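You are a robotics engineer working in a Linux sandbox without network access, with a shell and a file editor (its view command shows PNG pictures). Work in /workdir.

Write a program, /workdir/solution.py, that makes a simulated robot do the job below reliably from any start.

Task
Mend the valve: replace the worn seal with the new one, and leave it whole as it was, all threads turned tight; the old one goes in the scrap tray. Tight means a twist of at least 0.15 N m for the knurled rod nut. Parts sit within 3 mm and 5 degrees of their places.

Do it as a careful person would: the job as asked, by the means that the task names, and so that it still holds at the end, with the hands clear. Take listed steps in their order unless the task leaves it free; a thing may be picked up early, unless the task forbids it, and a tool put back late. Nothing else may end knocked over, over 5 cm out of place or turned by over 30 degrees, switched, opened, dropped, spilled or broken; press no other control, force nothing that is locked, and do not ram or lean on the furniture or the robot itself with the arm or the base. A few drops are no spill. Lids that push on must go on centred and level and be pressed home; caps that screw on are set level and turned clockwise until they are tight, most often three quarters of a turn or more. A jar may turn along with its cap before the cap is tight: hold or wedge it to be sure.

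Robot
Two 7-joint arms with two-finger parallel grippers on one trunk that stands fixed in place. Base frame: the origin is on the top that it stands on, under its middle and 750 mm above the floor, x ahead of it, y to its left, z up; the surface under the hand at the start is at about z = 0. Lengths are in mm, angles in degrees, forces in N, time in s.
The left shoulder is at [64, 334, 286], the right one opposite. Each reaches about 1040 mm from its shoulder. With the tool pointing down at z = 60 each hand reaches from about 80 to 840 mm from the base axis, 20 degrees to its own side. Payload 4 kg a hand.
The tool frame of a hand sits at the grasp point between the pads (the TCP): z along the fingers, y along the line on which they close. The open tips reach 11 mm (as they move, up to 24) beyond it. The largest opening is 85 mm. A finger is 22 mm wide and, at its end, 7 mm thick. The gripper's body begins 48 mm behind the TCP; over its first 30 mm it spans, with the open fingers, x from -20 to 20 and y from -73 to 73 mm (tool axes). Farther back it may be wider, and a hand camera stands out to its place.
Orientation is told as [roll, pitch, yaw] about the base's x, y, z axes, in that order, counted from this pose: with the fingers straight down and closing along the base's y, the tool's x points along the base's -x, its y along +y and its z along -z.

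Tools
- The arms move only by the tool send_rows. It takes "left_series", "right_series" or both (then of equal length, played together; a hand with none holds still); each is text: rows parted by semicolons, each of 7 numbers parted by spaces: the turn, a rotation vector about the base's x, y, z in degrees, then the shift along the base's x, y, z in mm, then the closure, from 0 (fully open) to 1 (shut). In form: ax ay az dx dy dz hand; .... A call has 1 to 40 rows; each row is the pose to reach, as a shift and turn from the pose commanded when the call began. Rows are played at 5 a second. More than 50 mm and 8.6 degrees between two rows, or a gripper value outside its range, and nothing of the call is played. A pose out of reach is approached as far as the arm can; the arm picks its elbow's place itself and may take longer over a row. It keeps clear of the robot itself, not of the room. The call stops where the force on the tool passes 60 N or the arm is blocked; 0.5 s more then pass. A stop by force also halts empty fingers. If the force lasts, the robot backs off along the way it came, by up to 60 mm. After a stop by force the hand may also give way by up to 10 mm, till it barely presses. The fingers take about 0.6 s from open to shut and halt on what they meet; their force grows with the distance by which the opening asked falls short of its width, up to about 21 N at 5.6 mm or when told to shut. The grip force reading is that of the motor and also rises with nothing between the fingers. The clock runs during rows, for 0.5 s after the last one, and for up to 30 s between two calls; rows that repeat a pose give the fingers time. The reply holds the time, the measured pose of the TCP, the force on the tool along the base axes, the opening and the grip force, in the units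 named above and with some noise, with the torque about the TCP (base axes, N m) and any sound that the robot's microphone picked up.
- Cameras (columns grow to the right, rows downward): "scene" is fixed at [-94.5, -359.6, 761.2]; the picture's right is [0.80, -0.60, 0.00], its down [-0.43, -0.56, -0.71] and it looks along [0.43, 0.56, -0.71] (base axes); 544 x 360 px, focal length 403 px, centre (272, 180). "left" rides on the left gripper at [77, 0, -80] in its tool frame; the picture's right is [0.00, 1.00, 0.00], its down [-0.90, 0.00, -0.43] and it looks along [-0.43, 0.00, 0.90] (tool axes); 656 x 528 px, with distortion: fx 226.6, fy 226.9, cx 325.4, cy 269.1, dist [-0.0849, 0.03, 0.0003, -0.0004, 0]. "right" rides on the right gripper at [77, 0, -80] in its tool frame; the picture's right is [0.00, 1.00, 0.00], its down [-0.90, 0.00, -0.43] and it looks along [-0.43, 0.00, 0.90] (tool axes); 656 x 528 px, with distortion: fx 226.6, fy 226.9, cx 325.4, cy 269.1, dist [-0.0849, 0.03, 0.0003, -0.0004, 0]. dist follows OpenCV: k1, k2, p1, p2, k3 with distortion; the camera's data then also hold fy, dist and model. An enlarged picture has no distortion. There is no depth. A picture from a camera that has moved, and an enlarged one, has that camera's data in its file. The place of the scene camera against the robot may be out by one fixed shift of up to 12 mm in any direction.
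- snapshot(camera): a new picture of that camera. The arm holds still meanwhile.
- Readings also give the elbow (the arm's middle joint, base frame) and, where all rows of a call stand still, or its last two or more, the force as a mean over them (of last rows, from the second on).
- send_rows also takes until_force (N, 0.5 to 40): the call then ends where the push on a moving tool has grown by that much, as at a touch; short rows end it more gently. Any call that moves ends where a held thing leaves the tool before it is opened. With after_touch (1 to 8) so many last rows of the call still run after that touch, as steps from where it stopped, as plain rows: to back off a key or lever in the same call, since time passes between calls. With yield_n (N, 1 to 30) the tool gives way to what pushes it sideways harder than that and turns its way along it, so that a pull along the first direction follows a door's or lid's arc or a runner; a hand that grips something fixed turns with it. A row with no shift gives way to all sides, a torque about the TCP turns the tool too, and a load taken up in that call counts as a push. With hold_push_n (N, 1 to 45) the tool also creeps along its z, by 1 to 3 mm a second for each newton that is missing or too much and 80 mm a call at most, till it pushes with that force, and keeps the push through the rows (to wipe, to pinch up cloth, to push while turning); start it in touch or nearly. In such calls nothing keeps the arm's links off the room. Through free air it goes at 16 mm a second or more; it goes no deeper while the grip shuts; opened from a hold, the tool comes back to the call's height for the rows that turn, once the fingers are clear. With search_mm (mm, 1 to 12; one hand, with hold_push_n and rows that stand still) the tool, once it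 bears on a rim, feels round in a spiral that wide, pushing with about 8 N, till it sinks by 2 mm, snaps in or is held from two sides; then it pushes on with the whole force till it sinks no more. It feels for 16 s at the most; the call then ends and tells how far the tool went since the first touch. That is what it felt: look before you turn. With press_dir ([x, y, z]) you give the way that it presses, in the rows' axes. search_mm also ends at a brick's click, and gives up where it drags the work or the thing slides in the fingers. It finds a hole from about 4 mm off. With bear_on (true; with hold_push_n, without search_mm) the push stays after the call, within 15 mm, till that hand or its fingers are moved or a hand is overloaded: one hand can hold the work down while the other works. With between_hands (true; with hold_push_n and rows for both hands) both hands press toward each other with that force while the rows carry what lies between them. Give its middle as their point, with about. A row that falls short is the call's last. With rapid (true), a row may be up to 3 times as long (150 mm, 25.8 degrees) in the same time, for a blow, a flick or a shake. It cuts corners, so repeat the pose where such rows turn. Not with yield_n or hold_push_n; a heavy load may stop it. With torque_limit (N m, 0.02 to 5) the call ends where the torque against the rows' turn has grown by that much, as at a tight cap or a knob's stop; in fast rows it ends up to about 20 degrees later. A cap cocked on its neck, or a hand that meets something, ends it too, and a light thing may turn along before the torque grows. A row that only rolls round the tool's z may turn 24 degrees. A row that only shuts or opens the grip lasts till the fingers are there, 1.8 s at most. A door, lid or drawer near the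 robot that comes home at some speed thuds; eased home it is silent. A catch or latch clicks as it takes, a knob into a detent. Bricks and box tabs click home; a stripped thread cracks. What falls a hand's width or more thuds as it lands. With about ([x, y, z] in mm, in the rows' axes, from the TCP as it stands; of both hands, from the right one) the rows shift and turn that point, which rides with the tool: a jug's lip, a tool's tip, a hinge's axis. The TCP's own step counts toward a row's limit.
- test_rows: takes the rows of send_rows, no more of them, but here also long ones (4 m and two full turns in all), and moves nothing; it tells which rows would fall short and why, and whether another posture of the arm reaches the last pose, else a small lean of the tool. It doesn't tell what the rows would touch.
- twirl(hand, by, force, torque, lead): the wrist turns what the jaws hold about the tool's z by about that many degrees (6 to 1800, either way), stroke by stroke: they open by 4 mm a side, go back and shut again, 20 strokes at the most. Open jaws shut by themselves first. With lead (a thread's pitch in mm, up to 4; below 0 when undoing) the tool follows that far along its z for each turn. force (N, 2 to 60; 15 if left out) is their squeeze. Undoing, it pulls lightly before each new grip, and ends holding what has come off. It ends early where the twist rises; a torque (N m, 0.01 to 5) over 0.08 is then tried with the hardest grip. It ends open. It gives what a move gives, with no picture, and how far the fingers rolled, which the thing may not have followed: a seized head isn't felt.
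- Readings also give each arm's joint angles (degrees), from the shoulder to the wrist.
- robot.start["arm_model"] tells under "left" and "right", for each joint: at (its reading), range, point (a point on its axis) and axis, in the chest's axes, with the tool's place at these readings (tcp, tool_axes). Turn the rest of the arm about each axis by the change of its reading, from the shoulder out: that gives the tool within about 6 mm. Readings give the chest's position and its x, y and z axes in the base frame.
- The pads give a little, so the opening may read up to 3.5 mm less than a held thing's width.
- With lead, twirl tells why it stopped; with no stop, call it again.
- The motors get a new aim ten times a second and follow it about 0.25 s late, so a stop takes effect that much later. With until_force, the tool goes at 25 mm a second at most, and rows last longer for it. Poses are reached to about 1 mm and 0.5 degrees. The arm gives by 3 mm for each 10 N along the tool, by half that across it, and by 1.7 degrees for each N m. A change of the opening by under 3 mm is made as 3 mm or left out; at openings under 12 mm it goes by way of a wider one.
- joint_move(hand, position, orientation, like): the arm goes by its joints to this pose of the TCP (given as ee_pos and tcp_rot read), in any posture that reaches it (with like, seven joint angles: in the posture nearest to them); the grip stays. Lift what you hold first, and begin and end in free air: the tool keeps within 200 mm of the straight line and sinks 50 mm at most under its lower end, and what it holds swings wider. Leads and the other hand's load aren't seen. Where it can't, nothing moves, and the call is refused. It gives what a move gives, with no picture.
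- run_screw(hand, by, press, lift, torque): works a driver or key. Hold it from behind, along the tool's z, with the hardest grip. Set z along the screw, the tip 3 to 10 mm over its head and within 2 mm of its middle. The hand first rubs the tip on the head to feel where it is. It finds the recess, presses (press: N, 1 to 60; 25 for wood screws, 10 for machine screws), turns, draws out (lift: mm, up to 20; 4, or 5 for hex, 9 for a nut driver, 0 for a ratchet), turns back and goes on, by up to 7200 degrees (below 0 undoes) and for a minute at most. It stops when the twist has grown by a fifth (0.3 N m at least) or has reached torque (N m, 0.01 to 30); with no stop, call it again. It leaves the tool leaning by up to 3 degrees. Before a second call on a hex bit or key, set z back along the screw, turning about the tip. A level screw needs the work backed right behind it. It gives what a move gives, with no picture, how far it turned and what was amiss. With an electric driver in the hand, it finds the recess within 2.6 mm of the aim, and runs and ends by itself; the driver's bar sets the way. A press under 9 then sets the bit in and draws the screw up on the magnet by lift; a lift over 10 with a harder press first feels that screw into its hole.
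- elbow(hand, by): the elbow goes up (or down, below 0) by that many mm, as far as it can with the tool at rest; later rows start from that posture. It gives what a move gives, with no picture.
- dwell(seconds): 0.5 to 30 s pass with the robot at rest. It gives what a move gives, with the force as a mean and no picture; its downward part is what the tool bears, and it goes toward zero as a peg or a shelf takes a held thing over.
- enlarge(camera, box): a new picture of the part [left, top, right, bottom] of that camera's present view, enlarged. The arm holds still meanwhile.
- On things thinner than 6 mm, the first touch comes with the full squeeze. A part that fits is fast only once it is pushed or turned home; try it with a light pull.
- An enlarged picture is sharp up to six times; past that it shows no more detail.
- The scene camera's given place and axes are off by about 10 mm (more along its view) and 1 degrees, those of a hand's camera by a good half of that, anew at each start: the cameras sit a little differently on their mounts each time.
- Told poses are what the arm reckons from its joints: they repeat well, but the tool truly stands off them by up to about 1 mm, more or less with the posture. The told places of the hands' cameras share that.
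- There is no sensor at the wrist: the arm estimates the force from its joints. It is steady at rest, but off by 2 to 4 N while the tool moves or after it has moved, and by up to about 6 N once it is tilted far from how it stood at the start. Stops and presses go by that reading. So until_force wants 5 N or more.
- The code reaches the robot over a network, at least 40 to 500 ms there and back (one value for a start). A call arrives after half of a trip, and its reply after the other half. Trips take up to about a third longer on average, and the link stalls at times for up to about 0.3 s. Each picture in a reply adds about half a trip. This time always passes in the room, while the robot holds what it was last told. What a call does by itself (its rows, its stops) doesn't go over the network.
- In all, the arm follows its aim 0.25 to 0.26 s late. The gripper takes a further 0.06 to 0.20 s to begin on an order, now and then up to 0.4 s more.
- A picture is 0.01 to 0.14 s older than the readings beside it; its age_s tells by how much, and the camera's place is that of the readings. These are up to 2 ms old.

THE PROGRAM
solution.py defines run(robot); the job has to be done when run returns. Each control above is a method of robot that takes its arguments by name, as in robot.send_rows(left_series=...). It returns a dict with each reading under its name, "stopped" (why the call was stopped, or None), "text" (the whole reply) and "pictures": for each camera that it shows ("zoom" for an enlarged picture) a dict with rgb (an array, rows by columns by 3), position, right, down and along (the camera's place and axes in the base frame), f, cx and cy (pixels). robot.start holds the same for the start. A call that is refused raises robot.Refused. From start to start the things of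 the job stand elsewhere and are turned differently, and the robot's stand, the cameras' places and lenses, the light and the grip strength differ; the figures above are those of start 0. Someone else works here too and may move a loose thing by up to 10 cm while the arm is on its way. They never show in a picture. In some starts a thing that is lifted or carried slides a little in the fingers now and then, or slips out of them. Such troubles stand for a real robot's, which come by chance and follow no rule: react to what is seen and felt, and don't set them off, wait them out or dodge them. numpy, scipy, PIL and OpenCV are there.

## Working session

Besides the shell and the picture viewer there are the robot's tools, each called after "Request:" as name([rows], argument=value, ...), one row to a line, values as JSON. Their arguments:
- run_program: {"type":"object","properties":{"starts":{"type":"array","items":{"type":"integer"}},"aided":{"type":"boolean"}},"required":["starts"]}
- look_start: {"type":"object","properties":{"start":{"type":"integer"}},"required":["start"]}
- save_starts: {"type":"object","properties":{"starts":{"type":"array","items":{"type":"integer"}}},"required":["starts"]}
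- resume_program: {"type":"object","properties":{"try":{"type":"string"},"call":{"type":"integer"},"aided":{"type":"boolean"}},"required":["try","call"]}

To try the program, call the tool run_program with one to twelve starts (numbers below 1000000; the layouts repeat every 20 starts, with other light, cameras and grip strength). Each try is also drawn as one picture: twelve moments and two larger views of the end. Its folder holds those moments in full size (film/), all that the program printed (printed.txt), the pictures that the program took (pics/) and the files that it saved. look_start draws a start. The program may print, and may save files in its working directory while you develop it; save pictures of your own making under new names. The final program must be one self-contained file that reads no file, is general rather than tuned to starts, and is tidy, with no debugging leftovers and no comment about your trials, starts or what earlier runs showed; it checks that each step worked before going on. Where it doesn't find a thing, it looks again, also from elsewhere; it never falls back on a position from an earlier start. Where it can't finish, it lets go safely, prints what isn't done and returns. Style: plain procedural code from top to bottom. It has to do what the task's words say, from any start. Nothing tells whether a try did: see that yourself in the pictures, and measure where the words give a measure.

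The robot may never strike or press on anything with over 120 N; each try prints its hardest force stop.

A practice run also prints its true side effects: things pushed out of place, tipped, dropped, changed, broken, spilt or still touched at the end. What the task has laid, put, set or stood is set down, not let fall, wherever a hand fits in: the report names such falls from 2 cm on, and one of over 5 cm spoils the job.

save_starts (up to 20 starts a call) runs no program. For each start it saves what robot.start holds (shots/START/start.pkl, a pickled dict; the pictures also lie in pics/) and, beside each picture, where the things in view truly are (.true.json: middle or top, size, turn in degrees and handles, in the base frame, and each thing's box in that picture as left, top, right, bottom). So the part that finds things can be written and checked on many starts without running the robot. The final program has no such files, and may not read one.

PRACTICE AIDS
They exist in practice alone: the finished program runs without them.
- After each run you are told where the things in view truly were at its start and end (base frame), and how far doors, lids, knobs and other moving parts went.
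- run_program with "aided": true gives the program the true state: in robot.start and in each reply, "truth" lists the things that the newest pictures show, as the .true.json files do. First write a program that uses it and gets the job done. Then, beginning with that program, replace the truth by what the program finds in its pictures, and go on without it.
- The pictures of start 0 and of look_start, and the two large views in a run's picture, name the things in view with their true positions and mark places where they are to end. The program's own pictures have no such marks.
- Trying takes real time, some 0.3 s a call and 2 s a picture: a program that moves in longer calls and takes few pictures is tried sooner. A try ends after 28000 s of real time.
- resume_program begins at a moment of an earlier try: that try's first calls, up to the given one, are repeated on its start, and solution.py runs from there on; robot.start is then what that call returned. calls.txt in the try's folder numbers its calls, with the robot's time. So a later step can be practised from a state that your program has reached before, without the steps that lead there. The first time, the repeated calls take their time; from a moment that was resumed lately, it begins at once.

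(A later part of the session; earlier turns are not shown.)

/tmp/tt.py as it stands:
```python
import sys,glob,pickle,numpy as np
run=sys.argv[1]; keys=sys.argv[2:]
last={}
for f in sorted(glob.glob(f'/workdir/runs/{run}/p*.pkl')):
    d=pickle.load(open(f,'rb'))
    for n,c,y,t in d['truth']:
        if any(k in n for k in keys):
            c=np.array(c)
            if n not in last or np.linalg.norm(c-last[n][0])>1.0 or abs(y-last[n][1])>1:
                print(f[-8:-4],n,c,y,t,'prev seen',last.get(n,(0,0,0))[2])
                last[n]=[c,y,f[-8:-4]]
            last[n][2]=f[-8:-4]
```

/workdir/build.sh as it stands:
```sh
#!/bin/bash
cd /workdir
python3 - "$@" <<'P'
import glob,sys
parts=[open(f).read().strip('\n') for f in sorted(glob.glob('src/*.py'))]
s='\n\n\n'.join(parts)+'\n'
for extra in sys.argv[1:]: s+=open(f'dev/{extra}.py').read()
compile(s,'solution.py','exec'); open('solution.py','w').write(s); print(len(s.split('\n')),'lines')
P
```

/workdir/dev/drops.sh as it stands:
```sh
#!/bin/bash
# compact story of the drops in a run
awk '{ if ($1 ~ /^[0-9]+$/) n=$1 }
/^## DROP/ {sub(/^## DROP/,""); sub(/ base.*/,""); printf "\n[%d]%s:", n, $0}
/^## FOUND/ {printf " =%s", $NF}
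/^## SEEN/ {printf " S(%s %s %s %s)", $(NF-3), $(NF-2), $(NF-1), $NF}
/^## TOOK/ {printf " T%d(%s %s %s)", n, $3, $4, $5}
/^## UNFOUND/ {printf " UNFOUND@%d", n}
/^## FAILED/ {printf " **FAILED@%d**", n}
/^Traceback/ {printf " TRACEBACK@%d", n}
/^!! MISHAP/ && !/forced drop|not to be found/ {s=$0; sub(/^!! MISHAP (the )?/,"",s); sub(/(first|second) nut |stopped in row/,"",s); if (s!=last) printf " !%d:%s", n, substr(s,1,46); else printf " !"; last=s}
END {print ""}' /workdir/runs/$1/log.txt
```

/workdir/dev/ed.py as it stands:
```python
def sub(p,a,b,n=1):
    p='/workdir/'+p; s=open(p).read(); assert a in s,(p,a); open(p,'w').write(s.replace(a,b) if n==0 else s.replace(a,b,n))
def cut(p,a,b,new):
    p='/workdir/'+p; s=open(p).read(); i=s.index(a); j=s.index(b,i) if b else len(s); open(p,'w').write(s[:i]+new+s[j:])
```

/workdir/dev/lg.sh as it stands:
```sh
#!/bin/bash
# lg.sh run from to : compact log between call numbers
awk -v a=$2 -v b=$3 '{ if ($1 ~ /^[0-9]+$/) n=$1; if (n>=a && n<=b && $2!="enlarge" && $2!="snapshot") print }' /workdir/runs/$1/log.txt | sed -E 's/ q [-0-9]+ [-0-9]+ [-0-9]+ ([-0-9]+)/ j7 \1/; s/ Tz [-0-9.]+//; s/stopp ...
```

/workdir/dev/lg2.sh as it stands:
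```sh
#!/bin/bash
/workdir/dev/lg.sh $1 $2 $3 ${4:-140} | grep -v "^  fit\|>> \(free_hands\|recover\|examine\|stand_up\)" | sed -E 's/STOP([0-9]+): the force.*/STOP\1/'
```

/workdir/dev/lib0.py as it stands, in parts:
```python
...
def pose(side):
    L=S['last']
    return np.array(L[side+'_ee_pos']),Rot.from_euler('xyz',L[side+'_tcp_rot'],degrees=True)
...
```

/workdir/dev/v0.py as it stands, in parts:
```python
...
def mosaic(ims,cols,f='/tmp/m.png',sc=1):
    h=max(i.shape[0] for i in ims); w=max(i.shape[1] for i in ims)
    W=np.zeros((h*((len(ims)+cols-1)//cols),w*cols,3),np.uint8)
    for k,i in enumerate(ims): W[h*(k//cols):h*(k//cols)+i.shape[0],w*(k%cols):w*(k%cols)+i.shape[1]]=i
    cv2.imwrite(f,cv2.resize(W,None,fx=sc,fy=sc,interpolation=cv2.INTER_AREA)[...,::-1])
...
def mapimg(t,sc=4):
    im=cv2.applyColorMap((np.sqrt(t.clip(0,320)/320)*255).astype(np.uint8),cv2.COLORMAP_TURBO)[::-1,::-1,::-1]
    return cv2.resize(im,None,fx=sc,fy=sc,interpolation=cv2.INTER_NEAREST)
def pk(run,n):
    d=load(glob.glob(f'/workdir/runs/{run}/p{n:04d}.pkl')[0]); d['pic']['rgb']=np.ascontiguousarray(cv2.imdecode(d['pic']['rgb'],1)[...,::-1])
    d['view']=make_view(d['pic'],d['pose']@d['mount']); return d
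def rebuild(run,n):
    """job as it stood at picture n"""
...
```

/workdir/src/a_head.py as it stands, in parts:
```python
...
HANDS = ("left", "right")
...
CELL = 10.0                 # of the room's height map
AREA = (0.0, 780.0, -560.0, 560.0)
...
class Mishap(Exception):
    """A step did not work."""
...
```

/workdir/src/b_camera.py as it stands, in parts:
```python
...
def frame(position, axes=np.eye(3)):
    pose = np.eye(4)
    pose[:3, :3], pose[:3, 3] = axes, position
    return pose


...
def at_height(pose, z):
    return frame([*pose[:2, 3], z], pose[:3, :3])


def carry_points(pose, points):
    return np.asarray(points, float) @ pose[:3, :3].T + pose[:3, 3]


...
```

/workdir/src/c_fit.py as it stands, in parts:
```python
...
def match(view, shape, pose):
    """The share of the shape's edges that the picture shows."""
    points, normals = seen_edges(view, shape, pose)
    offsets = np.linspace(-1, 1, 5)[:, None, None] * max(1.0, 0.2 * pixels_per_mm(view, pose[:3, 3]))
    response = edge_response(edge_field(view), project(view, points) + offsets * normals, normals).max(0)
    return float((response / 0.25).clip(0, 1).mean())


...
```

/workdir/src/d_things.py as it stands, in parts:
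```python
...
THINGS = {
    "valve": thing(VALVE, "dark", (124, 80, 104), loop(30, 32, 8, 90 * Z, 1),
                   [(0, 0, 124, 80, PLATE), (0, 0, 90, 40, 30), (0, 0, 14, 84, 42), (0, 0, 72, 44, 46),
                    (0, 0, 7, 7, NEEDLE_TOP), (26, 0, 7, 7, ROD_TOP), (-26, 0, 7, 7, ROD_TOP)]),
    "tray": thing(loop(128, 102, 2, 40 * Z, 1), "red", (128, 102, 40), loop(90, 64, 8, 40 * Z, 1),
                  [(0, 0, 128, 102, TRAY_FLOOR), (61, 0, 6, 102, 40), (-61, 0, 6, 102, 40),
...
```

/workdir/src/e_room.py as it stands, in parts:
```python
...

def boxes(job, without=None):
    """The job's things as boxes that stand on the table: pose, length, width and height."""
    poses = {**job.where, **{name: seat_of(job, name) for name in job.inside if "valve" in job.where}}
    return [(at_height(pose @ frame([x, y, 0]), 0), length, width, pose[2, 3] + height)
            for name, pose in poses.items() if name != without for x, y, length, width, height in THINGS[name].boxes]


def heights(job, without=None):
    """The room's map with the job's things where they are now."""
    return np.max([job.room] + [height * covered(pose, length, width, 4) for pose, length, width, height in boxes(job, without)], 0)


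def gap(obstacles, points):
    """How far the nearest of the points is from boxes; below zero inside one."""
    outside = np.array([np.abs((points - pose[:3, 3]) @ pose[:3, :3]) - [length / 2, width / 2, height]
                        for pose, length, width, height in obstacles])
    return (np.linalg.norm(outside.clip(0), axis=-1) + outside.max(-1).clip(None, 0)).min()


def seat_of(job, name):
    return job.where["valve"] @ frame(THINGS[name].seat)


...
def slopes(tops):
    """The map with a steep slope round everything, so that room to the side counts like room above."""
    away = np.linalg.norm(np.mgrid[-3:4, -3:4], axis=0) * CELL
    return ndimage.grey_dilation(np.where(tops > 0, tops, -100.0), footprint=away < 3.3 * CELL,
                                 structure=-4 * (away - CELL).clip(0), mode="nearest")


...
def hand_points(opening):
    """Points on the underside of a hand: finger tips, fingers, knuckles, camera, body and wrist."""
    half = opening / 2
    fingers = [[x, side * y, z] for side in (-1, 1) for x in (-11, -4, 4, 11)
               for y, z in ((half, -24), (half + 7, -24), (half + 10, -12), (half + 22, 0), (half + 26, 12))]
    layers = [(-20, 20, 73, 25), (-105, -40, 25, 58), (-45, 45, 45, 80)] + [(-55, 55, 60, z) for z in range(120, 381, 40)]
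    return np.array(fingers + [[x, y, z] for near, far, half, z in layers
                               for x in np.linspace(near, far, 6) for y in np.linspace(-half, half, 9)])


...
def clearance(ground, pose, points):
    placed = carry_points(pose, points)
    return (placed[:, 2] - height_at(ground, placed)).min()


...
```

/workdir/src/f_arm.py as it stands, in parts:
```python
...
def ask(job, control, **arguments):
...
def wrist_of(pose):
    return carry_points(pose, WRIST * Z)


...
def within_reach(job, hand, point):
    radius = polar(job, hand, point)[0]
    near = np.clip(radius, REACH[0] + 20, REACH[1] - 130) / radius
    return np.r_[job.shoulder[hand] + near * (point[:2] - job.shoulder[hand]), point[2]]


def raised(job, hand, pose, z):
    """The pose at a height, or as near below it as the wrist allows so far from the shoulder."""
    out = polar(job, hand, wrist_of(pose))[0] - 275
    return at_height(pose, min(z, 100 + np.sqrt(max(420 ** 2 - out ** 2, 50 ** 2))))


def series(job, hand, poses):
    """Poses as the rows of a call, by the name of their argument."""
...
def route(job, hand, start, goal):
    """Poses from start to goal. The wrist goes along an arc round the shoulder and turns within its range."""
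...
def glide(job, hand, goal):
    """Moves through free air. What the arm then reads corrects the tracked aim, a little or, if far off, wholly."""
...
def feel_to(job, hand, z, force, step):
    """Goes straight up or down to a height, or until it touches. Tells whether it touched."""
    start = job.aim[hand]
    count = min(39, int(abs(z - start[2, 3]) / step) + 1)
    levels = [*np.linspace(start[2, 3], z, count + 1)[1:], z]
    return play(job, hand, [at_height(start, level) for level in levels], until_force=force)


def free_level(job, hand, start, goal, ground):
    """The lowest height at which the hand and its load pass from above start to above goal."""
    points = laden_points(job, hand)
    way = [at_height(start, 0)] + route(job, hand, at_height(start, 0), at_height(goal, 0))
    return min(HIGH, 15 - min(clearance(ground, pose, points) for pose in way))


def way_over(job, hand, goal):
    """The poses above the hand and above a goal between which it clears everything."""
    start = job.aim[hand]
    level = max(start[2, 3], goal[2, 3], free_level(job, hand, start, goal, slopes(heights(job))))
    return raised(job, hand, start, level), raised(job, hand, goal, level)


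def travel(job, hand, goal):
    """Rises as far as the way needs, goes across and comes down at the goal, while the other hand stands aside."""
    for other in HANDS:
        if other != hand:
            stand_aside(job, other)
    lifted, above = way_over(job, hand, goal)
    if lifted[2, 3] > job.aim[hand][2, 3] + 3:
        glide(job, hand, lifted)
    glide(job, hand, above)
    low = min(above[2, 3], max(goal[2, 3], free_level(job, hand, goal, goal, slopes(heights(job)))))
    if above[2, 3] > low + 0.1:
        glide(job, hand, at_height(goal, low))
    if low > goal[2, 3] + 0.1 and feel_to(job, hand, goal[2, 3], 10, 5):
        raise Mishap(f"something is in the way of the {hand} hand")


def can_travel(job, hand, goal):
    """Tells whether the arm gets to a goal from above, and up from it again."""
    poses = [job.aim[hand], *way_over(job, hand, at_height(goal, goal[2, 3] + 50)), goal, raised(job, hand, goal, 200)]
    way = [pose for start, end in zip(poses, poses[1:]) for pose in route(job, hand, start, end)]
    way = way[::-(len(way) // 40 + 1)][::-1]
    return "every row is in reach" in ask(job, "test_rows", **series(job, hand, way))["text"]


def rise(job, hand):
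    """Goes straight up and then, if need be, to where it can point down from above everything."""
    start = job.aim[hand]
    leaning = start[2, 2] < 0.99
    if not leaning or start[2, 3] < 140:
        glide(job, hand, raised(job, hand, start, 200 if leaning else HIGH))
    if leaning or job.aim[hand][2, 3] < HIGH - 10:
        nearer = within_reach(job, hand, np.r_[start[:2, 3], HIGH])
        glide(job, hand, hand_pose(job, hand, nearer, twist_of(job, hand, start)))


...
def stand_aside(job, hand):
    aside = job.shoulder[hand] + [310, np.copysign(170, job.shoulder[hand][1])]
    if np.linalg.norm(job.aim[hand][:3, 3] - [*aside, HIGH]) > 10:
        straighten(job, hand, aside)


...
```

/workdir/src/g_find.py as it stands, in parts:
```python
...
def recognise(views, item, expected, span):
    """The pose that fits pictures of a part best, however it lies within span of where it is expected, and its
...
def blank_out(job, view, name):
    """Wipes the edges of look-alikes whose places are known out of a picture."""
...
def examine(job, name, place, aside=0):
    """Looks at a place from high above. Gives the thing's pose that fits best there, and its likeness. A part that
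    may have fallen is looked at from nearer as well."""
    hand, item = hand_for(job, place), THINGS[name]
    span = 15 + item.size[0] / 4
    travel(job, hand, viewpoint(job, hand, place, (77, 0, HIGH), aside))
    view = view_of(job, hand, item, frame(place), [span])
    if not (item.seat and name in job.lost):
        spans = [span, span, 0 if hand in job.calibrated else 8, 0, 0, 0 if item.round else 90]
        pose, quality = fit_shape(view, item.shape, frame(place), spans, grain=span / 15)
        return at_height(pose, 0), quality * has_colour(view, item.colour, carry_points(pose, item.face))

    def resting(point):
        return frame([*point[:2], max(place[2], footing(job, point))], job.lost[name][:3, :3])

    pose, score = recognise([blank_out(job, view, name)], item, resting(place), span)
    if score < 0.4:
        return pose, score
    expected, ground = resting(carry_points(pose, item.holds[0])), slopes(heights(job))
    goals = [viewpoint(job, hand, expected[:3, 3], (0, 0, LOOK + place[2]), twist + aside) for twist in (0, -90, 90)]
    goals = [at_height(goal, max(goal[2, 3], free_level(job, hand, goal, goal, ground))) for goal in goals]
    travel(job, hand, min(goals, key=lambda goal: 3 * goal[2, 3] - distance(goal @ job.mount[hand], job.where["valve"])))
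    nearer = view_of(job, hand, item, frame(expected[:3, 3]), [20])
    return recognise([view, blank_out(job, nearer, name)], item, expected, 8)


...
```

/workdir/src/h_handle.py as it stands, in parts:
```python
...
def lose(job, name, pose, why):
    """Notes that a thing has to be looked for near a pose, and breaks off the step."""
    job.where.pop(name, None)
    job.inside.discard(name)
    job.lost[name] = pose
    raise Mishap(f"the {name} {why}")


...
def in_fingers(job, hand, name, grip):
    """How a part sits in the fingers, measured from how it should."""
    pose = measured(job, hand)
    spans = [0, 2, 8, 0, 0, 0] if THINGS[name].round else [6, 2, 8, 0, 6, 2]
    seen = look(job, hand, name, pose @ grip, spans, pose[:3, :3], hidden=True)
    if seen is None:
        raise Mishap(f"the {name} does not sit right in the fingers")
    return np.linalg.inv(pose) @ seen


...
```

```bash
cd /workdir && dev/lg2.sh 020_start27 652 668 170; echo ...; dev/lg2.sh 020_start27 674 734 170 | tail -60; echo; dev/lg2.sh 020_start29 815 831 170
```

```text
652 r until_=10 t1442 | 382.2 254.8 69.7 | 0.1 -0.1 -171.4 F -0.1 1.4 -0.2 w 60.0 0.0 j7 -60
653 r until_=8 t1445 | 381.8 254.9 31.4 | 0.1 -0.1 -171.5 F -0.5 0.9 -1.4 w 60.0 0.0 j7 -61
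654 r t1446 | 381.5 255.0 32.4 | 0.0 -0.1 -171.4 F 0.0 0.9 -1.3 w 43.9 29.5 j7 -61
>> take_hold right barrel
  look barrel OK [([382.0, 255.0, 14.0], -171.0, 0)]
  grip 0.46 -0.14 -32.63 y-179.8
>> lower_into barrel
656 r t1449 | 381.6 255.3 151.5 | 0.0 -0.1 -171.4 F 0.1 1.6 -1.6 w 43.9 29.9 j7 -59
657 r t1451 | 267.3 161.9 151.8 | 0.2 0.1 -127.0 F 0.3 2.2 -0.4 w 57.6 0.0 j7 -32 heard: thud
## DROP 10 barrel at -139 132 151 base 267 162 152
658 r t1453 | 267.2 162.1 151.5 | 0.2 0.1 -127.0 F 0.0 1.5 -0.2 w 0.0 23.8 j7 -32
!! MISHAP forced drop
659 r t1454 | 267.2 162.1 151.5 | 0.2 0.1 -127.0 F -0.1 1.6 -0.2 w 0.0 24.0 j7 -32
660 r t1455 | 267.2 162.1 151.5 | 0.2 0.1 -127.0 F -0.1 1.6 -0.2 w 10.0 0.1 j7 -32
661 l t1456 | 370.1 500.3 399.9 | 0.1 -0.1 -151.1 F -0.7 0.8 0.6 w 80.8 0.1 j7 -0
662 r t1459 | 267.1 162.1 399.7 | 0.2 0.1 -127.0 F 0.6 1.6 -0.6 w 10.0 0.1 j7 -24
663 r t1460 | 267.2 162.1 399.1 | 0.2 0.1 -127.0 F 0.6 1.7 -0.6 w 10.0 0.1 j7 -24
664 join r t1464 | 369.8 -500.4 400.1 | 0.0 -0.1 151.2 F 0.1 1.5 -0.1 w 10.0 0.1 j7 1
>> put_right barrel
>> find barrel
665 r t1471 | 266.5 162.2 399.6 | 0.1 0.1 157.0 F 1.8 1.3 0.2 w 10.0 0.0 j7 -96
667 r t1474 | 267.0 162.0 400.4 | 0.1 -0.3 -112.6 F -0.6 1.5 -0.1 w 10.0 0.0 j7 -12
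...
683 l t1522 | 343.1 138.9 399.8 | 0.1 20.0 168.2 F -1.2 1.6 0.4 w 55.9 0.0 j7 -22
684 l t1525 | 342.9 138.4 129.5 | 0.1 19.9 168.2 F 0.2 -1.0 1.0 w 55.9 0.0 j7 -80
685 l until_=8 t1528 | 343.2 139.6 79.8 | 0.1 19.9 167.9 F 0.6 1.0 0.3 w 55.9 0.1 j7 -130
686 l t1530 | 343.6 139.2 80.2 | 0.2 20.0 167.9 F 1.0 0.7 0.5 w 43.9 30.2 j7 -130
## TOOK l w44 lean20
687 l t1531 | 343.6 139.2 80.2 | 0.2 20.0 167.9 F 0.8 1.1 0.7 w 43.9 30.1 j7 -130
>> lay_down left
688 l until_=25 t1535 | 343.2 138.9 140.6 | 0.2 19.9 167.9 F 0.5 0.4 -2.6 w 43.9 30.1 j7 -72
689 test every row is in reach
690 l t1537 | 343.1 138.5 219.2 | 0.2 19.9 167.9 F -1.0 0.1 -1.8 w 43.9 29.5 j7 -44
691 l t1546 | 85.5 -150.2 218.9 | 0.2 65.9 28.2 F 1.6 1.4 -2.1 w 43.9 29.9 j7 53
692 l t1547 | 70.3 -129.4 218.6 | -0.7 67.8 20.7 F 0.0 -0.2 -1.8 w 43.9 29.9 j7 58
693 l t1549 | 70.4 -129.8 112.8 | -0.4 68.1 20.9 F 1.7 0.4 -2.2 w 43.9 29.8 j7 65
694 l until_=8 t1551 | 69.9 -129.8 74.3 | -0.4 68.1 21.0 F 0.9 0.0 -1.9 w 43.9 29.7 j7 68
695 l until_=7 t1554 | 69.7 -130.1 59.2 | -0.3 68.1 21.0 F 0.1 0.2 -1.4 w 43.9 29.6 j7 70 the left forearm leant on something, up to 6 N
696 l t1555 | 69.7 -130.1 59.3 | -0.3 68.1 21.0 F 0.2 -0.3 0.6 w 53.5 0.0 j7 70
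697 l t1557 | 70.3 -129.4 200.0 | -0.4 68.0 21.0 F 0.0 0.8 -0.1 w 53.5 0.0 j7 58
698 l t1565 | 70.0 -130.1 399.7 | 0.0 0.2 -15.3 F -0.3 0.1 0.5 w 53.5 0.1 j7 74
699 r t1566 | 369.6 -500.0 400.0 | 0.1 0.0 151.2 F 0.9 2.5 0.7 w 10.0 0.1 j7 0
700 l t1567 | 70.0 -130.0 399.6 | 0.0 0.2 -15.2 F -0.4 0.1 0.5 w 53.5 0.0 j7 74
701 join l t1571 | 369.1 500.5 399.6 | 0.1 -0.1 -150.9 F -0.2 0.6 0.8 w 53.5 0.1 j7 -0
>> find barrel
702 l t1578 | 44.7 -141.8 399.7 | 0.3 0.1 -1.8 F -0.6 0.6 0.7 w 53.5 0.0 j7 70
704 l t1582 | 44.8 -142.3 400.0 | 0.2 0.1 88.0 F 0.2 1.1 -0.6 w 53.5 0.1 j7 -12
706 l t1585 | 44.9 -141.6 400.1 | -0.1 0.0 178.3 F 0.5 1.1 -0.1 w 53.5 0.0 j7 -95
708 l t1588 | 20.9 -69.3 400.1 | 0.0 0.0 109.2 F -1.0 -0.6 0.1 w 53.5 0.0 j7 -32
710 l t1598 | 39.9 -142.8 399.8 | 0.1 0.0 22.8 F -0.8 0.5 0.4 w 53.5 0.0 j7 49
711 l t1600 | 39.8 -142.1 150.1 | -0.1 -0.1 22.5 F 0.7 0.1 -0.5 w 53.5 0.0 j7 39
  seen at 52 -140 0 : 40 -142 14 tilt 0 s0.99 [('41 -142 14', 0)]
## SEEN barrel 214 -149 14 t0
## FOUND barrel ok
>> put_on barrel
>> insert barrel
>> pick left barrel
713 l t1613 | 39.9 -142.1 150.3 | -0.1 -0.1 22.5 F 0.7 0.1 -0.6 w 59.5 0.0 j7 39
714 l t1614 | 40.2 -142.3 150.1 | -0.1 -0.1 21.6 F 0.3 0.0 -0.8 w 59.5 0.2 j7 40
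  look barrel OK [([41.0, -142.0, 14.0], -158.0, 0)]
716 l t1615 | 40.7 -141.4 150.3 | -0.1 -0.1 21.6 F -0.1 0.0 -0.7 w 59.5 0.1 j7 40
717 l t1616 | 41.2 -141.8 69.7 | -0.1 -0.1 21.7 F -0.2 0.6 1.5 w 59.5 0.0 j7 35
718 l until_=8 t1619 | 40.4 -141.8 32.2 | -0.1 -0.1 21.6 F -0.9 0.7 0.5 w 59.5 0.1 j7 33
719 l t1620 | 40.4 -141.8 32.2 | -0.2 -0.1 21.6 F -0.6 0.5 0.6 w 43.9 29.5 j7 33
>> take_hold left barrel
  look barrel OK [([41.0, -141.0, 14.0], -158.0, 0)]
  grip 0.17 0.06 -32.08 y0.1 t0.3
>> park left
721 l t1623 | 40.5 -141.9 102.2 | -0.1 -0.1 21.6 F -1.4 0.8 -2.4 w 43.9 29.6 j7 37
722 l t1629 | 289.6 169.6 101.8 | -0.3 0.2 -129.8 F -0.6 0.2 -1.6 w 43.9 30.2 j7 -76
723 l t1630 | 290.4 170.6 79.8 | 0.2 -0.2 -129.8 F 0.2 0.1 -1.9 w 43.9 30.4 j7 -72
724 l until_=8 t1632 | 290.3 170.6 46.3 | 0.1 -0.2 -129.8 F 0.4 1.9 -2.0 w 43.9 29.3 j7 -69
725 l until_=6 t1635 | 290.8 169.9 32.1 | 0.1 -0.2 -129.8 F -0.6 1.4 0.3 w 43.9 29.0 j7 -68 STOP13
726 l t1637 | 290.7 169.9 32.1 | 0.1 -0.2 -129.8 F -0.5 1.7 0.2 w 53.5 0.1 j7 -68
727 l t1638 | 289.9 170.1 149.6 | 0.1 -0.2 -129.8 F 0.0 0.4 -0.3 w 53.5 0.0 j7 -78
>> pick right barrel
728 r t1640 | 369.5 -499.9 399.9 | 0.1 0.0 151.2 F 0.8 2.6 0.6 w 60.4 0.0 j7 0
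729 l t1643 | 290.1 170.4 400.1 | 0.1 -0.2 -129.8 F -0.8 1.2 0.6 w 53.5 0.1 j7 -86
730 join l t1648 | 370.1 500.2 400.5 | -0.1 -0.1 -151.0 F 0.1 -0.1 0.7 w 53.5 0.0 j7 0
731 r t1654 | 290.0 169.9 399.7 | 0.1 0.0 -129.8 F 0.4 2.6 -1.5 w 60.4 0.0 j7 -22
732 r t1657 | 290.3 169.3 149.5 | 0.1 -0.1 -129.9 F -0.4 0.4 -0.8 w 60.4 0.1 j7 -29
  look barrel OK [([291.0, 171.0, 14.0], 50.0, 0)]
734 r t1658 | 289.9 169.9 150.2 | 0.0 0.0 -129.9 F -1.1 0.9 -0.4 w 60.4 0.1 j7 -29

815 l until_=8 t1871 | 350.4 109.7 31.7 | -0.1 0.0 122.9 F 0.8 1.3 0.1 w 60.8 0.0 j7 -19
816 l t1873 | 350.8 109.4 31.9 | -0.1 0.1 122.9 F 0.4 0.7 0.1 w 44.0 41.1 j7 -19
>> take_hold left barrel
  look barrel OK [([351.0, 110.0, 14.0], -57.0, 0)]
  grip 0.76 -0.03 -32.35 y180.0 t0.1
>> lower_into barrel
818 l t1875 | 350.4 109.3 151.7 | -0.1 0.0 122.9 F 0.6 0.7 -2.3 w 44.0 40.8 j7 -6
819 l t1878 | 190.6 71.5 151.1 | -0.1 0.0 90.2 F 0.9 0.8 -1.1 w 57.7 0.2 j7 -2
## DROP 11 barrel at -1 0 151 base 191 72 151
820 l t1880 | 190.6 71.5 150.9 | -0.1 0.0 90.2 F 1.0 0.9 -1.1 w 0.0 32.8 j7 -2
!! MISHAP forced drop
821 l t1881 | 190.6 71.5 150.9 | -0.1 0.0 90.2 F 0.9 1.0 -1.0 w 0.0 32.9 j7 -2
822 l t1883 | 190.6 71.5 150.9 | -0.1 0.0 90.2 F 1.0 0.9 -0.9 w 9.9 0.0 j7 -2
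823 l t1885 | 191.0 71.5 399.9 | 0.0 0.0 90.2 F 0.2 -0.6 1.3 w 9.9 0.1 j7 38
824 r t1886 | 369.9 -499.7 399.7 | -0.2 -0.2 151.6 F 1.4 -0.9 -0.2 w 38.4 0.1 j7 1
825 l t1887 | 190.9 71.5 400.0 | 0.0 0.0 90.2 F 0.1 -0.7 1.3 w 9.9 0.1 j7 38
826 join l t1891 | 369.8 500.0 399.6 | 0.1 -0.1 -151.2 F 0.7 -0.1 0.8 w 9.9 0.1 j7 0
>> in_seat barrel
827 l t1893 | 369.9 499.6 399.6 | 0.1 -0.1 -151.3 F 0.7 -0.2 0.8 w 60.5 0.0 j7 0
828 l t1898 | 190.3 72.2 399.5 | 0.1 0.1 90.1 F 0.8 1.0 -0.3 w 60.5 0.0 j7 31
829 l t1900 | 189.5 72.3 149.5 | 0.2 0.1 90.1 F 1.3 -0.3 0.2 w 60.5 0.0 j7 8
  look barrel NONE [([361.0, -59.0, 14.0], 163.0, 0)]
!! MISHAP the barrel does not show in its place
831 l t1902 | 189.8 72.1 149.8 | 0.1 0.1 90.1 F 1.3 -0.3 0.0 w 60.5 0.1 j7 8
```

```bash
cd /workdir && dev/drops.sh 020_start32 | cut -c1-300; grep -n "## TRUTH" runs/020_start32/log.txt | cut -c1-600; python3 /tmp/tt.py 020_start32 nut | tail -8; dev/lg.sh 020_start32 548 662 150 | grep "seen at\|DROP\|survey\|heard"
```

```text
[134] 1 first nut at 7 62 143: S(21 155 7 t180) T163(r w22 lean-30) S(-133 119 11 t90) T200(r w22 lean-15) S(-123 118 7 t0) =ok
[275] 2 second nut at -24 11 143: S(-35 50 11 t150) T304(r w22 lean-15) S(-8 98 7 t180) T340(r w22 lean-15) S(290 215 11 t90) T376(r w22 lean-15) S(210 277 7 t0) =ok
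[411] 3 first nut at -123 118 146: S(-124 118 7 t0) =ok
[453] 4 cover at -24 -46 146: S(-145 -254 8 t0) =ok
[511] 5 piston at 0 -0 159: =inside
[551] 6 second nut at 209 276 228: UNFOUND@660 **FAILED@667**
[680] 7 barrel at -64 86 151: S(-66 63 18 t5) T708(r w44 lean-0) S(-97 89 14 t0) =ok
[739] 8 worn seal at 62 90 149: S(57 90 7 t0) =ok
[767] 9 new seal at -61 1 149: !778:new seal does not show in its place S(-175 -10 7 t0) =ok
[853] 10 piston at 0 -0 121: S(-18 110 14 t0) =ok
[904] 11 cover at 1 -0 135: =inside
[949] 12 cover at -48 -120 34: S(-118 51 8 t0) =ok
[993] 13 barrel at -0 0 140: =inside
[1029] 14 new seal at 0 0 114: =inside
[1067] 15 worn seal at 40 69 149: !1078:worn seal does not show in its place S(48 75 7 t0) =ok
[1118] 16 first nut at -16 85 146: S(-7 56 7 t180) T1146(r w22 lean-0) S(474 177 11 t90) T1182(r w22 lean-15) S(430 158 7 t0) =ok
959:## TRUTH [('new seal', [230.0, 177.0, 7.0], -143.0, 0), ('air barrel', [240.0, 22.0, 60.0], -90.0, 0), ('brass piston', [140.0, 70.0, 15.0], -161.0, 0), ('end cover', [-14.0, 166.0, 8.0], -41.0, 0), ('knurled rod nut', [719.0, -212.0, 11.0], -12.0, 90), ('knurled rod nut', [330.0, 20.0, 7.0], -82.0, 0), ('scrap tray', [301.0, -185.0, 20.0], -58.0, 0), ('valve leaflet', [563.0, 91.0, 133.0], -77.0, 0)]
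962:## TRUTH [('new seal', [230.0, 177.0, 7.0], -143.0, 0), ('air barrel', [240.0, 22.0, 60.0], -90.0, 0), ('brass piston', [140.0, 70.0, 15.0], -161.0, 0), ('end cover', [-14.0, 166.0, 8.0], -41.0, 0), ('knurled rod nut', [719.0, -212.0, 11.0], -12.0, 90), ('knurled rod nut', [330.0, 20.0, 7.0], -82.0, 0), ('scrap tray', [301.0, -185.0, 20.0], -58.0, 0), ('valve leaflet', [563.0, 91.0, 133.0], -77.0, 0)]
965:## TRUTH [('new seal', [230.0, 177.0, 7.0], -143.0, 0), ('air barrel', [240.0, 22.0, 60.0], -90.0, 0), ('brass piston', [140.0, 70.0, 15.0], -161.0, 0), ('end cover', [-14.0, 166.0, 8.0], -41.0, 0), ('knurled rod nut', [719.0, -212.0, 11.0], -12.0, 90), ('knurled rod nut', [330.0, 20.0, 7.0], -82.0, 0), ('scrap tray', [301.0, -185.0, 20.0], -58.0, 0), ('valve leaflet', [563.0, 91.0, 133.0], -77.0, 0)]
1205 knurled rod nut [ 719. -212.   11.] -12.0 90 prev seen 1202
1205 knurled rod nut [ 399. -408.    7.] 52.0 0 prev seen 1205
1208 knurled rod nut [ 719. -212.   11.] -12.0 90 prev seen 1205
1208 knurled rod nut [ 399. -408.    7.] 52.0 0 prev seen 1208
1211 knurled rod nut [ 719. -212.   11.] -12.0 90 prev seen 1208
1211 knurled rod nut [ 399. -408.    7.] 52.0 0 prev seen 1211
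1216 knurled rod nut [ 719. -212.   11.] -12.0 90 prev seen 1211
1216 knurled rod nut [ 399. -408.    7.] 52.0 0 prev seen 1216
551 r t1270 | 516.7 -187.2 262.2 | -0.1 0.0 74.5 F -0.4 2.0 -0.6 w 35.6 0.1 j7 -116 heard: thud
## DROP 6 second nut at 209 276 228 base 517 -187 262
  seen at 404 8 0 : 383 10 7 tilt 0 s-0.00 [('719 -212 11', 90), ('330 20 7', 0)]
  seen at 240 22 115 : 220 21 126 tilt 90 s0.40 [('719 -212 11', 90), ('330 20 7', 0)]
  seen at 240 -4 115 : 250 -22 125 tilt 30 s0.34 [('719 -212 11', 90), ('330 20 7', 0)]
  seen at 240 48 115 : 266 35 126 tilt 90 s0.42 [('719 -212 11', 90), ('330 20 7', 0)]
  seen at 320 -300 0 : 308 -281 7 tilt 0 s-0.00 [('719 -212 11', 90), ('330 20 7', 0)]
  seen at 376 -212 0 : 358 -207 11 tilt 0 s-0.00 [('719 -212 11', 90), ('330 20 7', 0)]
  seen at 552 -408 0 : 572 -429 7 tilt 0 s-0.00 [('719 -212 11', 90), ('330 20 7', 0)]
  seen at 360 -228 0 : 357 -208 7 tilt 0 s-0.00 [('719 -212 11', 90), ('330 20 7', 0)]
  seen at 308 -104 0 : 307 -124 7 tilt 0 s-0.00 [('719 -212 11', 90), ('330 20 7', 0)]
  seen at 268 -268 0 : 270 -253 7 tilt 0 s-0.00 [('719 -212 11', 90), ('330 20 7', 0)]
>> survey
  seen at 260 -380 0 : 245 -361 7 tilt 0 s-0.00 [('719 -212 11', 90), ('330 20 7', 0)]
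  seen at 240 22 115 : 239 23 122 tilt 0 s-0.00 [('719 -212 11', 90), ('330 20 7', 0)]
  seen at 240 -4 115 : 239 -24 126 tilt 90 s0.48 [('719 -212 11', 90), ('330 20 7', 0)]
  seen at 240 48 115 : 234 64 132 tilt 88 s0.42 [('719 -212 11', 90), ('330 20 7', 0)]
  seen at 376 -212 0 : 357 -206 11 tilt 0 s-0.00 [('719 -212 11', 90), ('330 20 7', 0)]
  seen at 208 -32 0 : 207 -32 -1 tilt 18 s0.45 [('719 -212 11', 90), ('330 20 7', 0)]
  seen at 272 -32 0 : 272 -32 1 tilt 8 s0.42 [('719 -212 11', 90), ('330 20 7', 0)]
  seen at 188 -256 0 : 178 -271 7 tilt 0 s-0.00 [('719 -212 11', 90), ('330 20 7', 0)]
  seen at 264 -300 0 : 276 -297 7 tilt 0 s-0.00 [('719 -212 11', 90), ('330 20 7', 0)]
  seen at 208 76 0 : 209 76 -1 tilt 12 s0.40 [('719 -212 11', 90), ('330 20 7', 0)]
  seen at 372 -236 0 : 371 -228 7 tilt 0 s-0.00 [('719 -212 11', 90), ('330 20 7', 0)]
  seen at 308 -108 0 : 306 -123 11 tilt 0 s-0.00 [('719 -212 11', 90), ('330 20 7', 0)]
```

```bash
cd /workdir && dev/lg.sh 020_start19 705 860 170 | grep "seen at\|DROP\|survey\|heard\|##\|MISHAP\|look"; python3 /tmp/tt.py 020_start19 "new seal" | tail -5
```

```text
  look new seal OK [([304.0, 84.0, 7.0], 3.0, 0)]
709 l t1654 | 239.4 -29.0 148.9 | 0.3 0.0 90.2 F 0.2 -1.5 -1.2 w 42.4 0.1 j7 3 heard: thud
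## DROP 8 new seal at -27 21 149 base 239 -29 149
!! MISHAP forced drop
  look new seal OK [([370.0, 757.0, 14.0], -74.0, 90)]
!! MISHAP the new seal is not between the fingers
  seen at 224 -4 0 : 240 -27 39 tilt 9 s0.66 [('370 757 14', 90)]
  seen at 240 -28 67 : 240 -27 41 tilt 13 s0.70 [('370 757 14', 90)]
  seen at 240 -54 67 : 239 -28 44 tilt 15 s0.70 [('370 757 14', 90)]
  seen at 240 -2 67 : 240 -28 41 tilt 11 s0.75 [('370 757 14', 90)]
  seen at 224 -48 0 : 240 -27 40 tilt 13 s0.63 [('370 757 14', 90)]
  seen at 208 28 0 : 231 6 21 tilt 60 s0.51 [('370 757 14', 90)]
  seen at 208 -84 0 : 220 -85 1 tilt 81 s0.38 [('370 757 14', 90)]
  seen at 204 80 0 : 220 80 7 tilt 0 s-0.00 [('370 757 14', 90)]
  seen at 232 -120 0 : 252 -119 7 tilt 0 s-0.00 [('370 757 14', 90)]
  seen at 348 -112 0 : 329 -129 7 tilt 0 s-0.00 [('370 757 14', 90)]
## SEEN new seal -0 0 41 t11
## TOOK MISS w5 lean-15
  seen at 224 -4 0 : 231 6 21 tilt 60 s0.53 [('370 757 14', 90)]
  seen at 240 -28 67 : 240 -27 41 tilt 12 s0.71 [('370 757 14', 90)]
  seen at 240 -54 67 : 240 -27 42 tilt 15 s0.69 [('370 757 14', 90)]
  seen at 240 -2 67 : 239 -29 39 tilt 13 s0.76 [('370 757 14', 90)]
  seen at 224 -48 0 : 240 -28 41 tilt 7 s0.63 [('370 757 14', 90)]
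  seen at 348 -112 0 : 329 -130 7 tilt 0 s-0.00 [('370 757 14', 90)]
  seen at 204 84 0 : 220 80 7 tilt 0 s-0.00 [('370 757 14', 90)]
  seen at 208 -84 0 : 218 -87 20 tilt 90 s0.43 [('370 757 14', 90)]
  seen at 232 -120 0 : 251 -119 7 tilt 0 s-0.00 [('370 757 14', 90)]
  seen at 56 -180 0 : 75 -162 7 tilt 0 s-0.00 [('370 757 14', 90)]
## SEEN new seal 1 -1 39 t13
## TOOK MISS w5 lean-15
0008 new seal [304.  84.   7.] 4.0 0 prev seen 0
0720 new seal [370. 757.  14.] -74.0 90 prev seen 0707
```

```bash
cd /workdir && dev/lg.sh 020_start19 716 724 170; python3 - <<'E'
exec(open('dev/v0.py').read())
ims=[]
for n in (720,):
    d=pk('020_start19',n); ims.append(d['view']['rgb'])
import os
fs=sorted(glob.glob('runs/020_start19/p07[3-5]*.pkl'))[:9]
for f in fs[3:6]:
    ims.append(pk('020_start19',int(f[-8:-4]))['view']['rgb'])
mosaic(ims,2,sc=0.7)
E
```

```text
716 join l t1667 | 369.3 500.4 400.6 | 0.1 0.2 -151.2 F 1.1 -0.1 -1.4 w 10.0 0.0 j7 0
>> in_seat new seal
717 l t1669 | 369.7 500.0 400.6 | 0.0 0.2 -151.2 F 1.1 -0.2 -1.4 w 44.0 0.1 j7 0
718 l t1673 | 239.0 -28.0 399.8 | 0.2 0.0 90.1 F 1.1 0.5 -2.0 w 44.0 0.1 j7 16
719 l t1676 | 239.4 -28.1 150.1 | 0.2 0.0 90.2 F 1.6 -0.1 -0.6 w 44.0 0.0 j7 5
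  fit 239.73 -27.99 45.00 y-89.8 -> 239.73 -27.99 32.92 y-89.8 q0.52
  look new seal OK [([370.0, 757.0, 14.0], -74.0, 90)]
721 l until_=8 t1680 | 239.7 -27.4 72.2 | 0.2 0.0 90.2 F 0.2 -0.7 0.9 w 44.0 0.0 j7 -2
722 l t1682 | 239.9 -27.5 72.3 | 0.2 0.0 90.2 F 0.5 -0.6 0.8 w 4.8 30.0 j7 -2
!! MISHAP the new seal is not between the fingers
723 l t1684 | 239.9 -27.4 72.3 | 0.2 0.0 90.2 F 0.0 -0.6 0.8 w 43.6 0.1 j7 -2
724 l t1687 | 239.8 -27.5 399.9 | 0.2 0.1 90.2 F 1.8 -0.1 -2.1 w 43.6 0.1 j7 16
>> put_right new seal
>> find new seal
```

View /tmp/m.png

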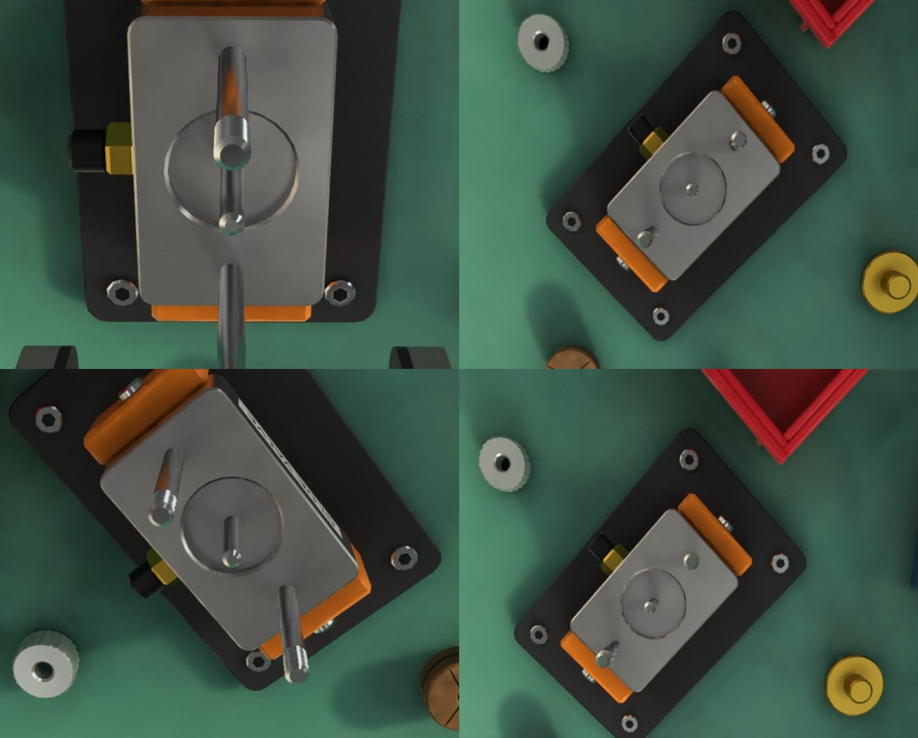

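```bash
cd /workdir && grep -h "leant\|brushed\|bumped\|rubbed" runs/01[6-9]*/log.txt runs/020*/log.txt | cut -c1-220 | head -20; grep -c "leant" runs/0[12]*/log.txt | grep -v ":0"; grep "^69[0-9] " runs/020_start27/log.txt | cut -c1-200; ls runs/020_start27/film
```

```text
594 send l until_=10 t1387 | 401.5 40.5 74.1 | 0.0 60.1 174.2 F -1.3 0.7 1.5 Tz 0.06 w 32.0 0.0 q -83 -142 -43 -36 the left forearm leant on something, up to 5 N
695 send l until_=7 t1554 | 69.7 -130.1 59.2 | -0.3 68.1 21.0 F 0.1 0.2 -1.4 Tz 0.13 w 43.9 29.6 q 11 -87 47 70 the left forearm leant on something, up to 6 N
runs/019_start31/log.txt:1
runs/020_start27/log.txt:1
690 send l t1537 | 343.1 138.5 219.2 | 0.2 19.9 167.9 F -1.0 0.1 -1.8 Tz -0.03 w 43.9 29.5 q 17 -26 18 -44
691 send l t1546 | 85.5 -150.2 218.9 | 0.2 65.9 28.2 F 1.6 1.4 -2.1 Tz -0.03 w 43.9 29.9 q 11 -97 40 53
692 send l t1547 | 70.3 -129.4 218.6 | -0.7 67.8 20.7 F 0.0 -0.2 -1.8 Tz -0.13 w 43.9 29.9 q 12 -99 37 58
693 send l t1549 | 70.4 -129.8 112.8 | -0.4 68.1 20.9 F 1.7 0.4 -2.2 Tz 0.04 w 43.9 29.8 q 11 -91 45 65
694 send l until_=8 t1551 | 69.9 -129.8 74.3 | -0.4 68.1 21.0 F 0.9 0.0 -1.9 Tz 0.14 w 43.9 29.7 q 11 -88 47 68
695 send l until_=7 t1554 | 69.7 -130.1 59.2 | -0.3 68.1 21.0 F 0.1 0.2 -1.4 Tz 0.13 w 43.9 29.6 q 11 -87 47 70 the left forearm leant on something, up to 6 N
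696 send l t1555 | 69.7 -130.1 59.3 | -0.3 68.1 21.0 F 0.2 -0.3 0.6 Tz 0.01 w 53.5 0.0 q 11 -87 47 70
697 send l t1557 | 70.3 -129.4 200.0 | -0.4 68.0 21.0 F 0.0 0.8 -0.1 Tz -0.04 w 53.5 0.0 q 12 -98 39 58
698 send l t1565 | 70.0 -130.1 399.7 | 0.0 0.2 -15.3 F -0.3 0.1 0.5 Tz -0.07 w 53.5 0.1 q 53 -84 42 74
699 send r t1566 | 369.6 -500.0 400.0 | 0.1 0.0 151.2 F 0.9 2.5 0.7 Tz -0.01 w 10.0 0.1 q -27 2 -0 0
00_0s.png
01_68s.png
02_132s.png
03_226s.png
04_355s.png
05_549s.png
06_845s.png
07_1047s.png
08_1295s.png
09_1598s.png
10_1966s.png
11_2331s.png
```

```bash
cd /workdir && python3 - <<'E'
exec(open('dev/v0.py').read())
ims=[]
for run,n,poses in (('020_start27',690,[([69.7,-130.1,59.2],[-0.3,68.1,21])]),('020_start31',752,[([442.2,-16.3,268.8],[0.2,-22.8,-105.7]),([525.4,-78.6,326.2],[-0.2,29.2,-83.4]),([335.9,158.2,226.8],[0,-30.2,-72.2])])):
    job=rebuild(run,n); t=heights(job); im=mapimg(t,6).copy(); g=slopes(t)
    for p,r in poses:
        P=frame(p,Rotation.from_euler('xyz',r,True).as_matrix()); pts=carry_points(P,hand_points(44))
        print(run,clearance(g,P,hand_points(44)),wrist_of(P))
        for q in pts:
            cv2.circle(im,(int(im.shape[1]-(q[1]-AREA[2])/CELL*6-3),int(im.shape[0]-(q[0]-AREA[0])/CELL*6-3)),1,(255,255,255),-1)
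    ims.append(im)
mosaic(ims,2)
E
```

```text
020_start27 10.881860944374345 [337.63966197 -25.50897251 174.82462762]
020_start31 -43.4606742845952 [473.66525741  99.64011027 554.57583594]
020_start31 -19.179627281624505 [ 543.8575164  -228.70892564  596.80419533]
020_start31 205.08046946278864 [288.23104084 306.67142366 494.72518861]
```

View /tmp/m.png

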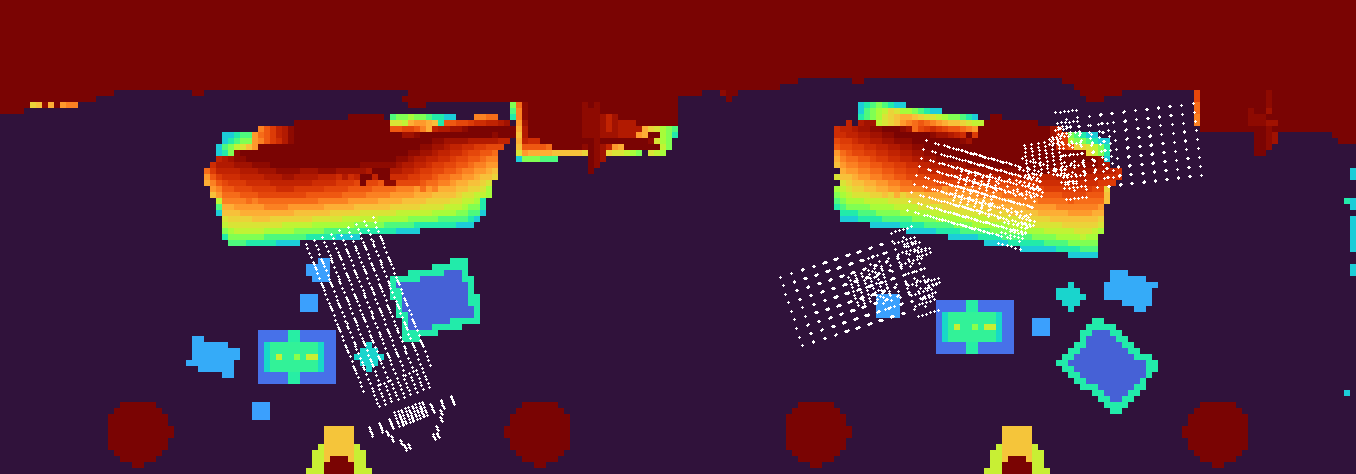

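```bash
cd /workdir && python3 - <<'E'
exec(open('dev/ed.py').read())
cut('src/f_arm.py','def way_over','def rise','''def way_over(job, hand, goal):
    """The poses by which the hand gets up and across everything to above a goal. Far from the shoulder it does not
    get high, so it draws in first where it has to."""
    stops, ground = [job.aim[hand], goal], slopes(heights(job))
    needed = free_level(job, hand, *stops, ground)
    if any(raised(job, hand, pose, needed)[2, 3] < needed for pose in stops):
        stops[1:1] = [frame(within_reach(job, hand, wrist_of(pose)) - wrist_of(pose)) @ pose for pose in stops]
        needed = max(needed, free_level(job, hand, *stops[1:3], ground))
    return [raised(job, hand, pose, max(needed, stops[0][2, 3], goal[2, 3])) for pose in stops]


def travel(job, hand, goal):
    """Rises as far as the way needs, goes across and comes down at the goal, while the other hand stands aside."""
    for other in HANDS:
        if other != hand:
            stand_aside(job, other)
    *stops, above = way_over(job, hand, goal)
    for stop in stops:
        if np.linalg.norm((stop - job.aim[hand])[:3, 3]) > 3:
            glide(job, hand, stop)
    glide(job, hand, above)
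    low = min(above[2, 3], max(goal[2, 3], free_level(job, hand, goal, goal, slopes(heights(job)))))
    if above[2, 3] > low + 0.1:
        glide(job, hand, at_height(goal, low))
    if low > goal[2, 3] + 0.1 and feel_to(job, hand, goal[2, 3], 10, 5):
        raise Mishap(f"something is in the way of the {hand} hand")


def can_travel(job, hand, goal):
    """Tells whether the arm gets to a goal from above, and up from it again."""
    poses = [job.aim[hand], *way_over(job, hand, at_height(goal, goal[2, 3] + 50)), goal, raised(job, hand, goal, 200)]
    way = [pose for start, end in zip(poses, poses[1:]) for pose in route(job, hand, start, end)]
    way = way[::-(len(way) // 40 + 1)][::-1]
    return "every row is in reach" in ask(job, "test_rows", **series(job, hand, way))["text"]


''')
sub('src/e_room.py','''    layers = [(-20, 20, 73, 25), (-105, -40, 25, 58), (-45, 45, 45, 80)] + [(-55, 55, 60, z) for z in range(120, 381, 40)]
''','''    layers = [(-20, 20, 73, 25), (-105, -40, 25, 58), (-45, 45, 45, 80)]
    layers += [(-55, 55, 60, z) for z in range(120, 241, 40)] + [(-65, 65, 95, z) for z in range(280, 401, 40)]
''')
cut('src/e_room.py','def boxes(job','def heights','''def boxes_of(name, pose):
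    """A thing as boxes that stand on the table: pose, length, width and height."""
    return [(at_height(pose @ frame([x, y, 0]), 0), length, width, pose[2, 3] + height)
            for x, y, length, width, height in THINGS[name].boxes]


def boxes(job, without=None):
    poses = {**job.where, **{name: seat_of(job, name) for name in job.inside if "valve" in job.where}}
    return [box for name, pose in poses.items() if name != without for box in boxes_of(name, pose)]


''')
sub('src/g_find.py','''    return recognise([view, blank_out(job, nearer, name)], item, expected, 8)
''','''    pose, score = recognise([view, blank_out(job, nearer, name)], item, expected, 8)
    sunk = gap(boxes_of("valve", job.where["valve"]), carry_points(pose, item.solid[:, 0])) < -8
    return pose, 0.0 if sunk else score
''')
sub('src/g_find.py','''may have fallen is looked at from nearer as well."""''','''may have fallen is looked at from nearer as well; a fit that is sunk in the valve is only the valve's own shape."""''')
sub('src/h_handle.py','''    if seen is None:
        lose(job, name, seat, "does not show in its place")''','''    if seen is None or seen[2, 3] < seat[2, 3] - 4:
        lose(job, name, seat, "does not show in its place")''')
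E
grep -h "fit .*->" -A1 runs/017*/log.txt runs/020_start2*/log.txt | head -0
python3 - <<'E'
# how low do fits of parts in their seat come out?
import re,glob
seat={'nut':90,'cover':74,'piston':61,'barrel':46,'seal':42}
import collections
R=collections.defaultdict(list)
for f in glob.glob('/workdir/runs/017*/log.txt')+glob.glob('/workdir/runs/020*/log.txt')+glob.glob('/workdir/runs/018*/log.txt'):
    L=open(f).read().split('\n')
    for a,b in zip(L,L[1:]):
        if a.strip().startswith('fit') and b.strip().startswith('look') and ' OK' in b:
            m=re.match(r'\s+fit (\S+) (\S+) (\S+) y\S+ t\S+ -> (\S+) (\S+) (\S+) y\S+ t\S+ q(\S+)',a)
            if m and m[1]==m[4] and m[2]==m[5]:
                n=b.split(' OK')[0].split()[-1]
                if n in seat: R[n].append((round(float(m[6])-seat[n],1),float(m[7])))
for n,v in R.items(): print(n,len(v),sorted(v)[:5],'minq',sorted(q for _,q in v)[:4])
E
```

```text
nut 588 [(-90.4, 0.84), (-0.8, 0.76), (-0.8, 0.89), (-0.5, 0.92), (-0.5, 0.94)] minq [0.66, 0.66, 0.68, 0.68]
cover 47 [(-0.9, 0.84), (-0.7, 0.78), (-0.5, 0.75), (-0.3, 0.79), (-0.3, 0.8)] minq [0.64, 0.64, 0.67, 0.68]
piston 46 [(-0.8, 0.78), (-0.2, 0.77), (-0.1, 0.75), (-0.1, 0.78), (0.0, 0.79)] minq [0.68, 0.68, 0.7, 0.71]
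barrel 46 [(-1.3, 0.86), (-1.3, 0.89), (-1.3, 0.93), (-0.8, 0.83), (-0.7, 0.88)] minq [0.76, 0.8, 0.8, 0.83]
seal 54 [(-9.1, 0.52), (-8.9, 0.51), (-8.9, 0.52), (-8.8, 0.49), (-8.8, 0.5)] minq [0.46, 0.49, 0.5, 0.51]
```

```bash
cd /workdir && ./build.sh hook && rm -f runs/020_start19/p[1-3]*.pkl; df -h /workdir | tail -1
```

```text
1443 lines
/dev/vda        252G  4.2G   78G   6% /
```

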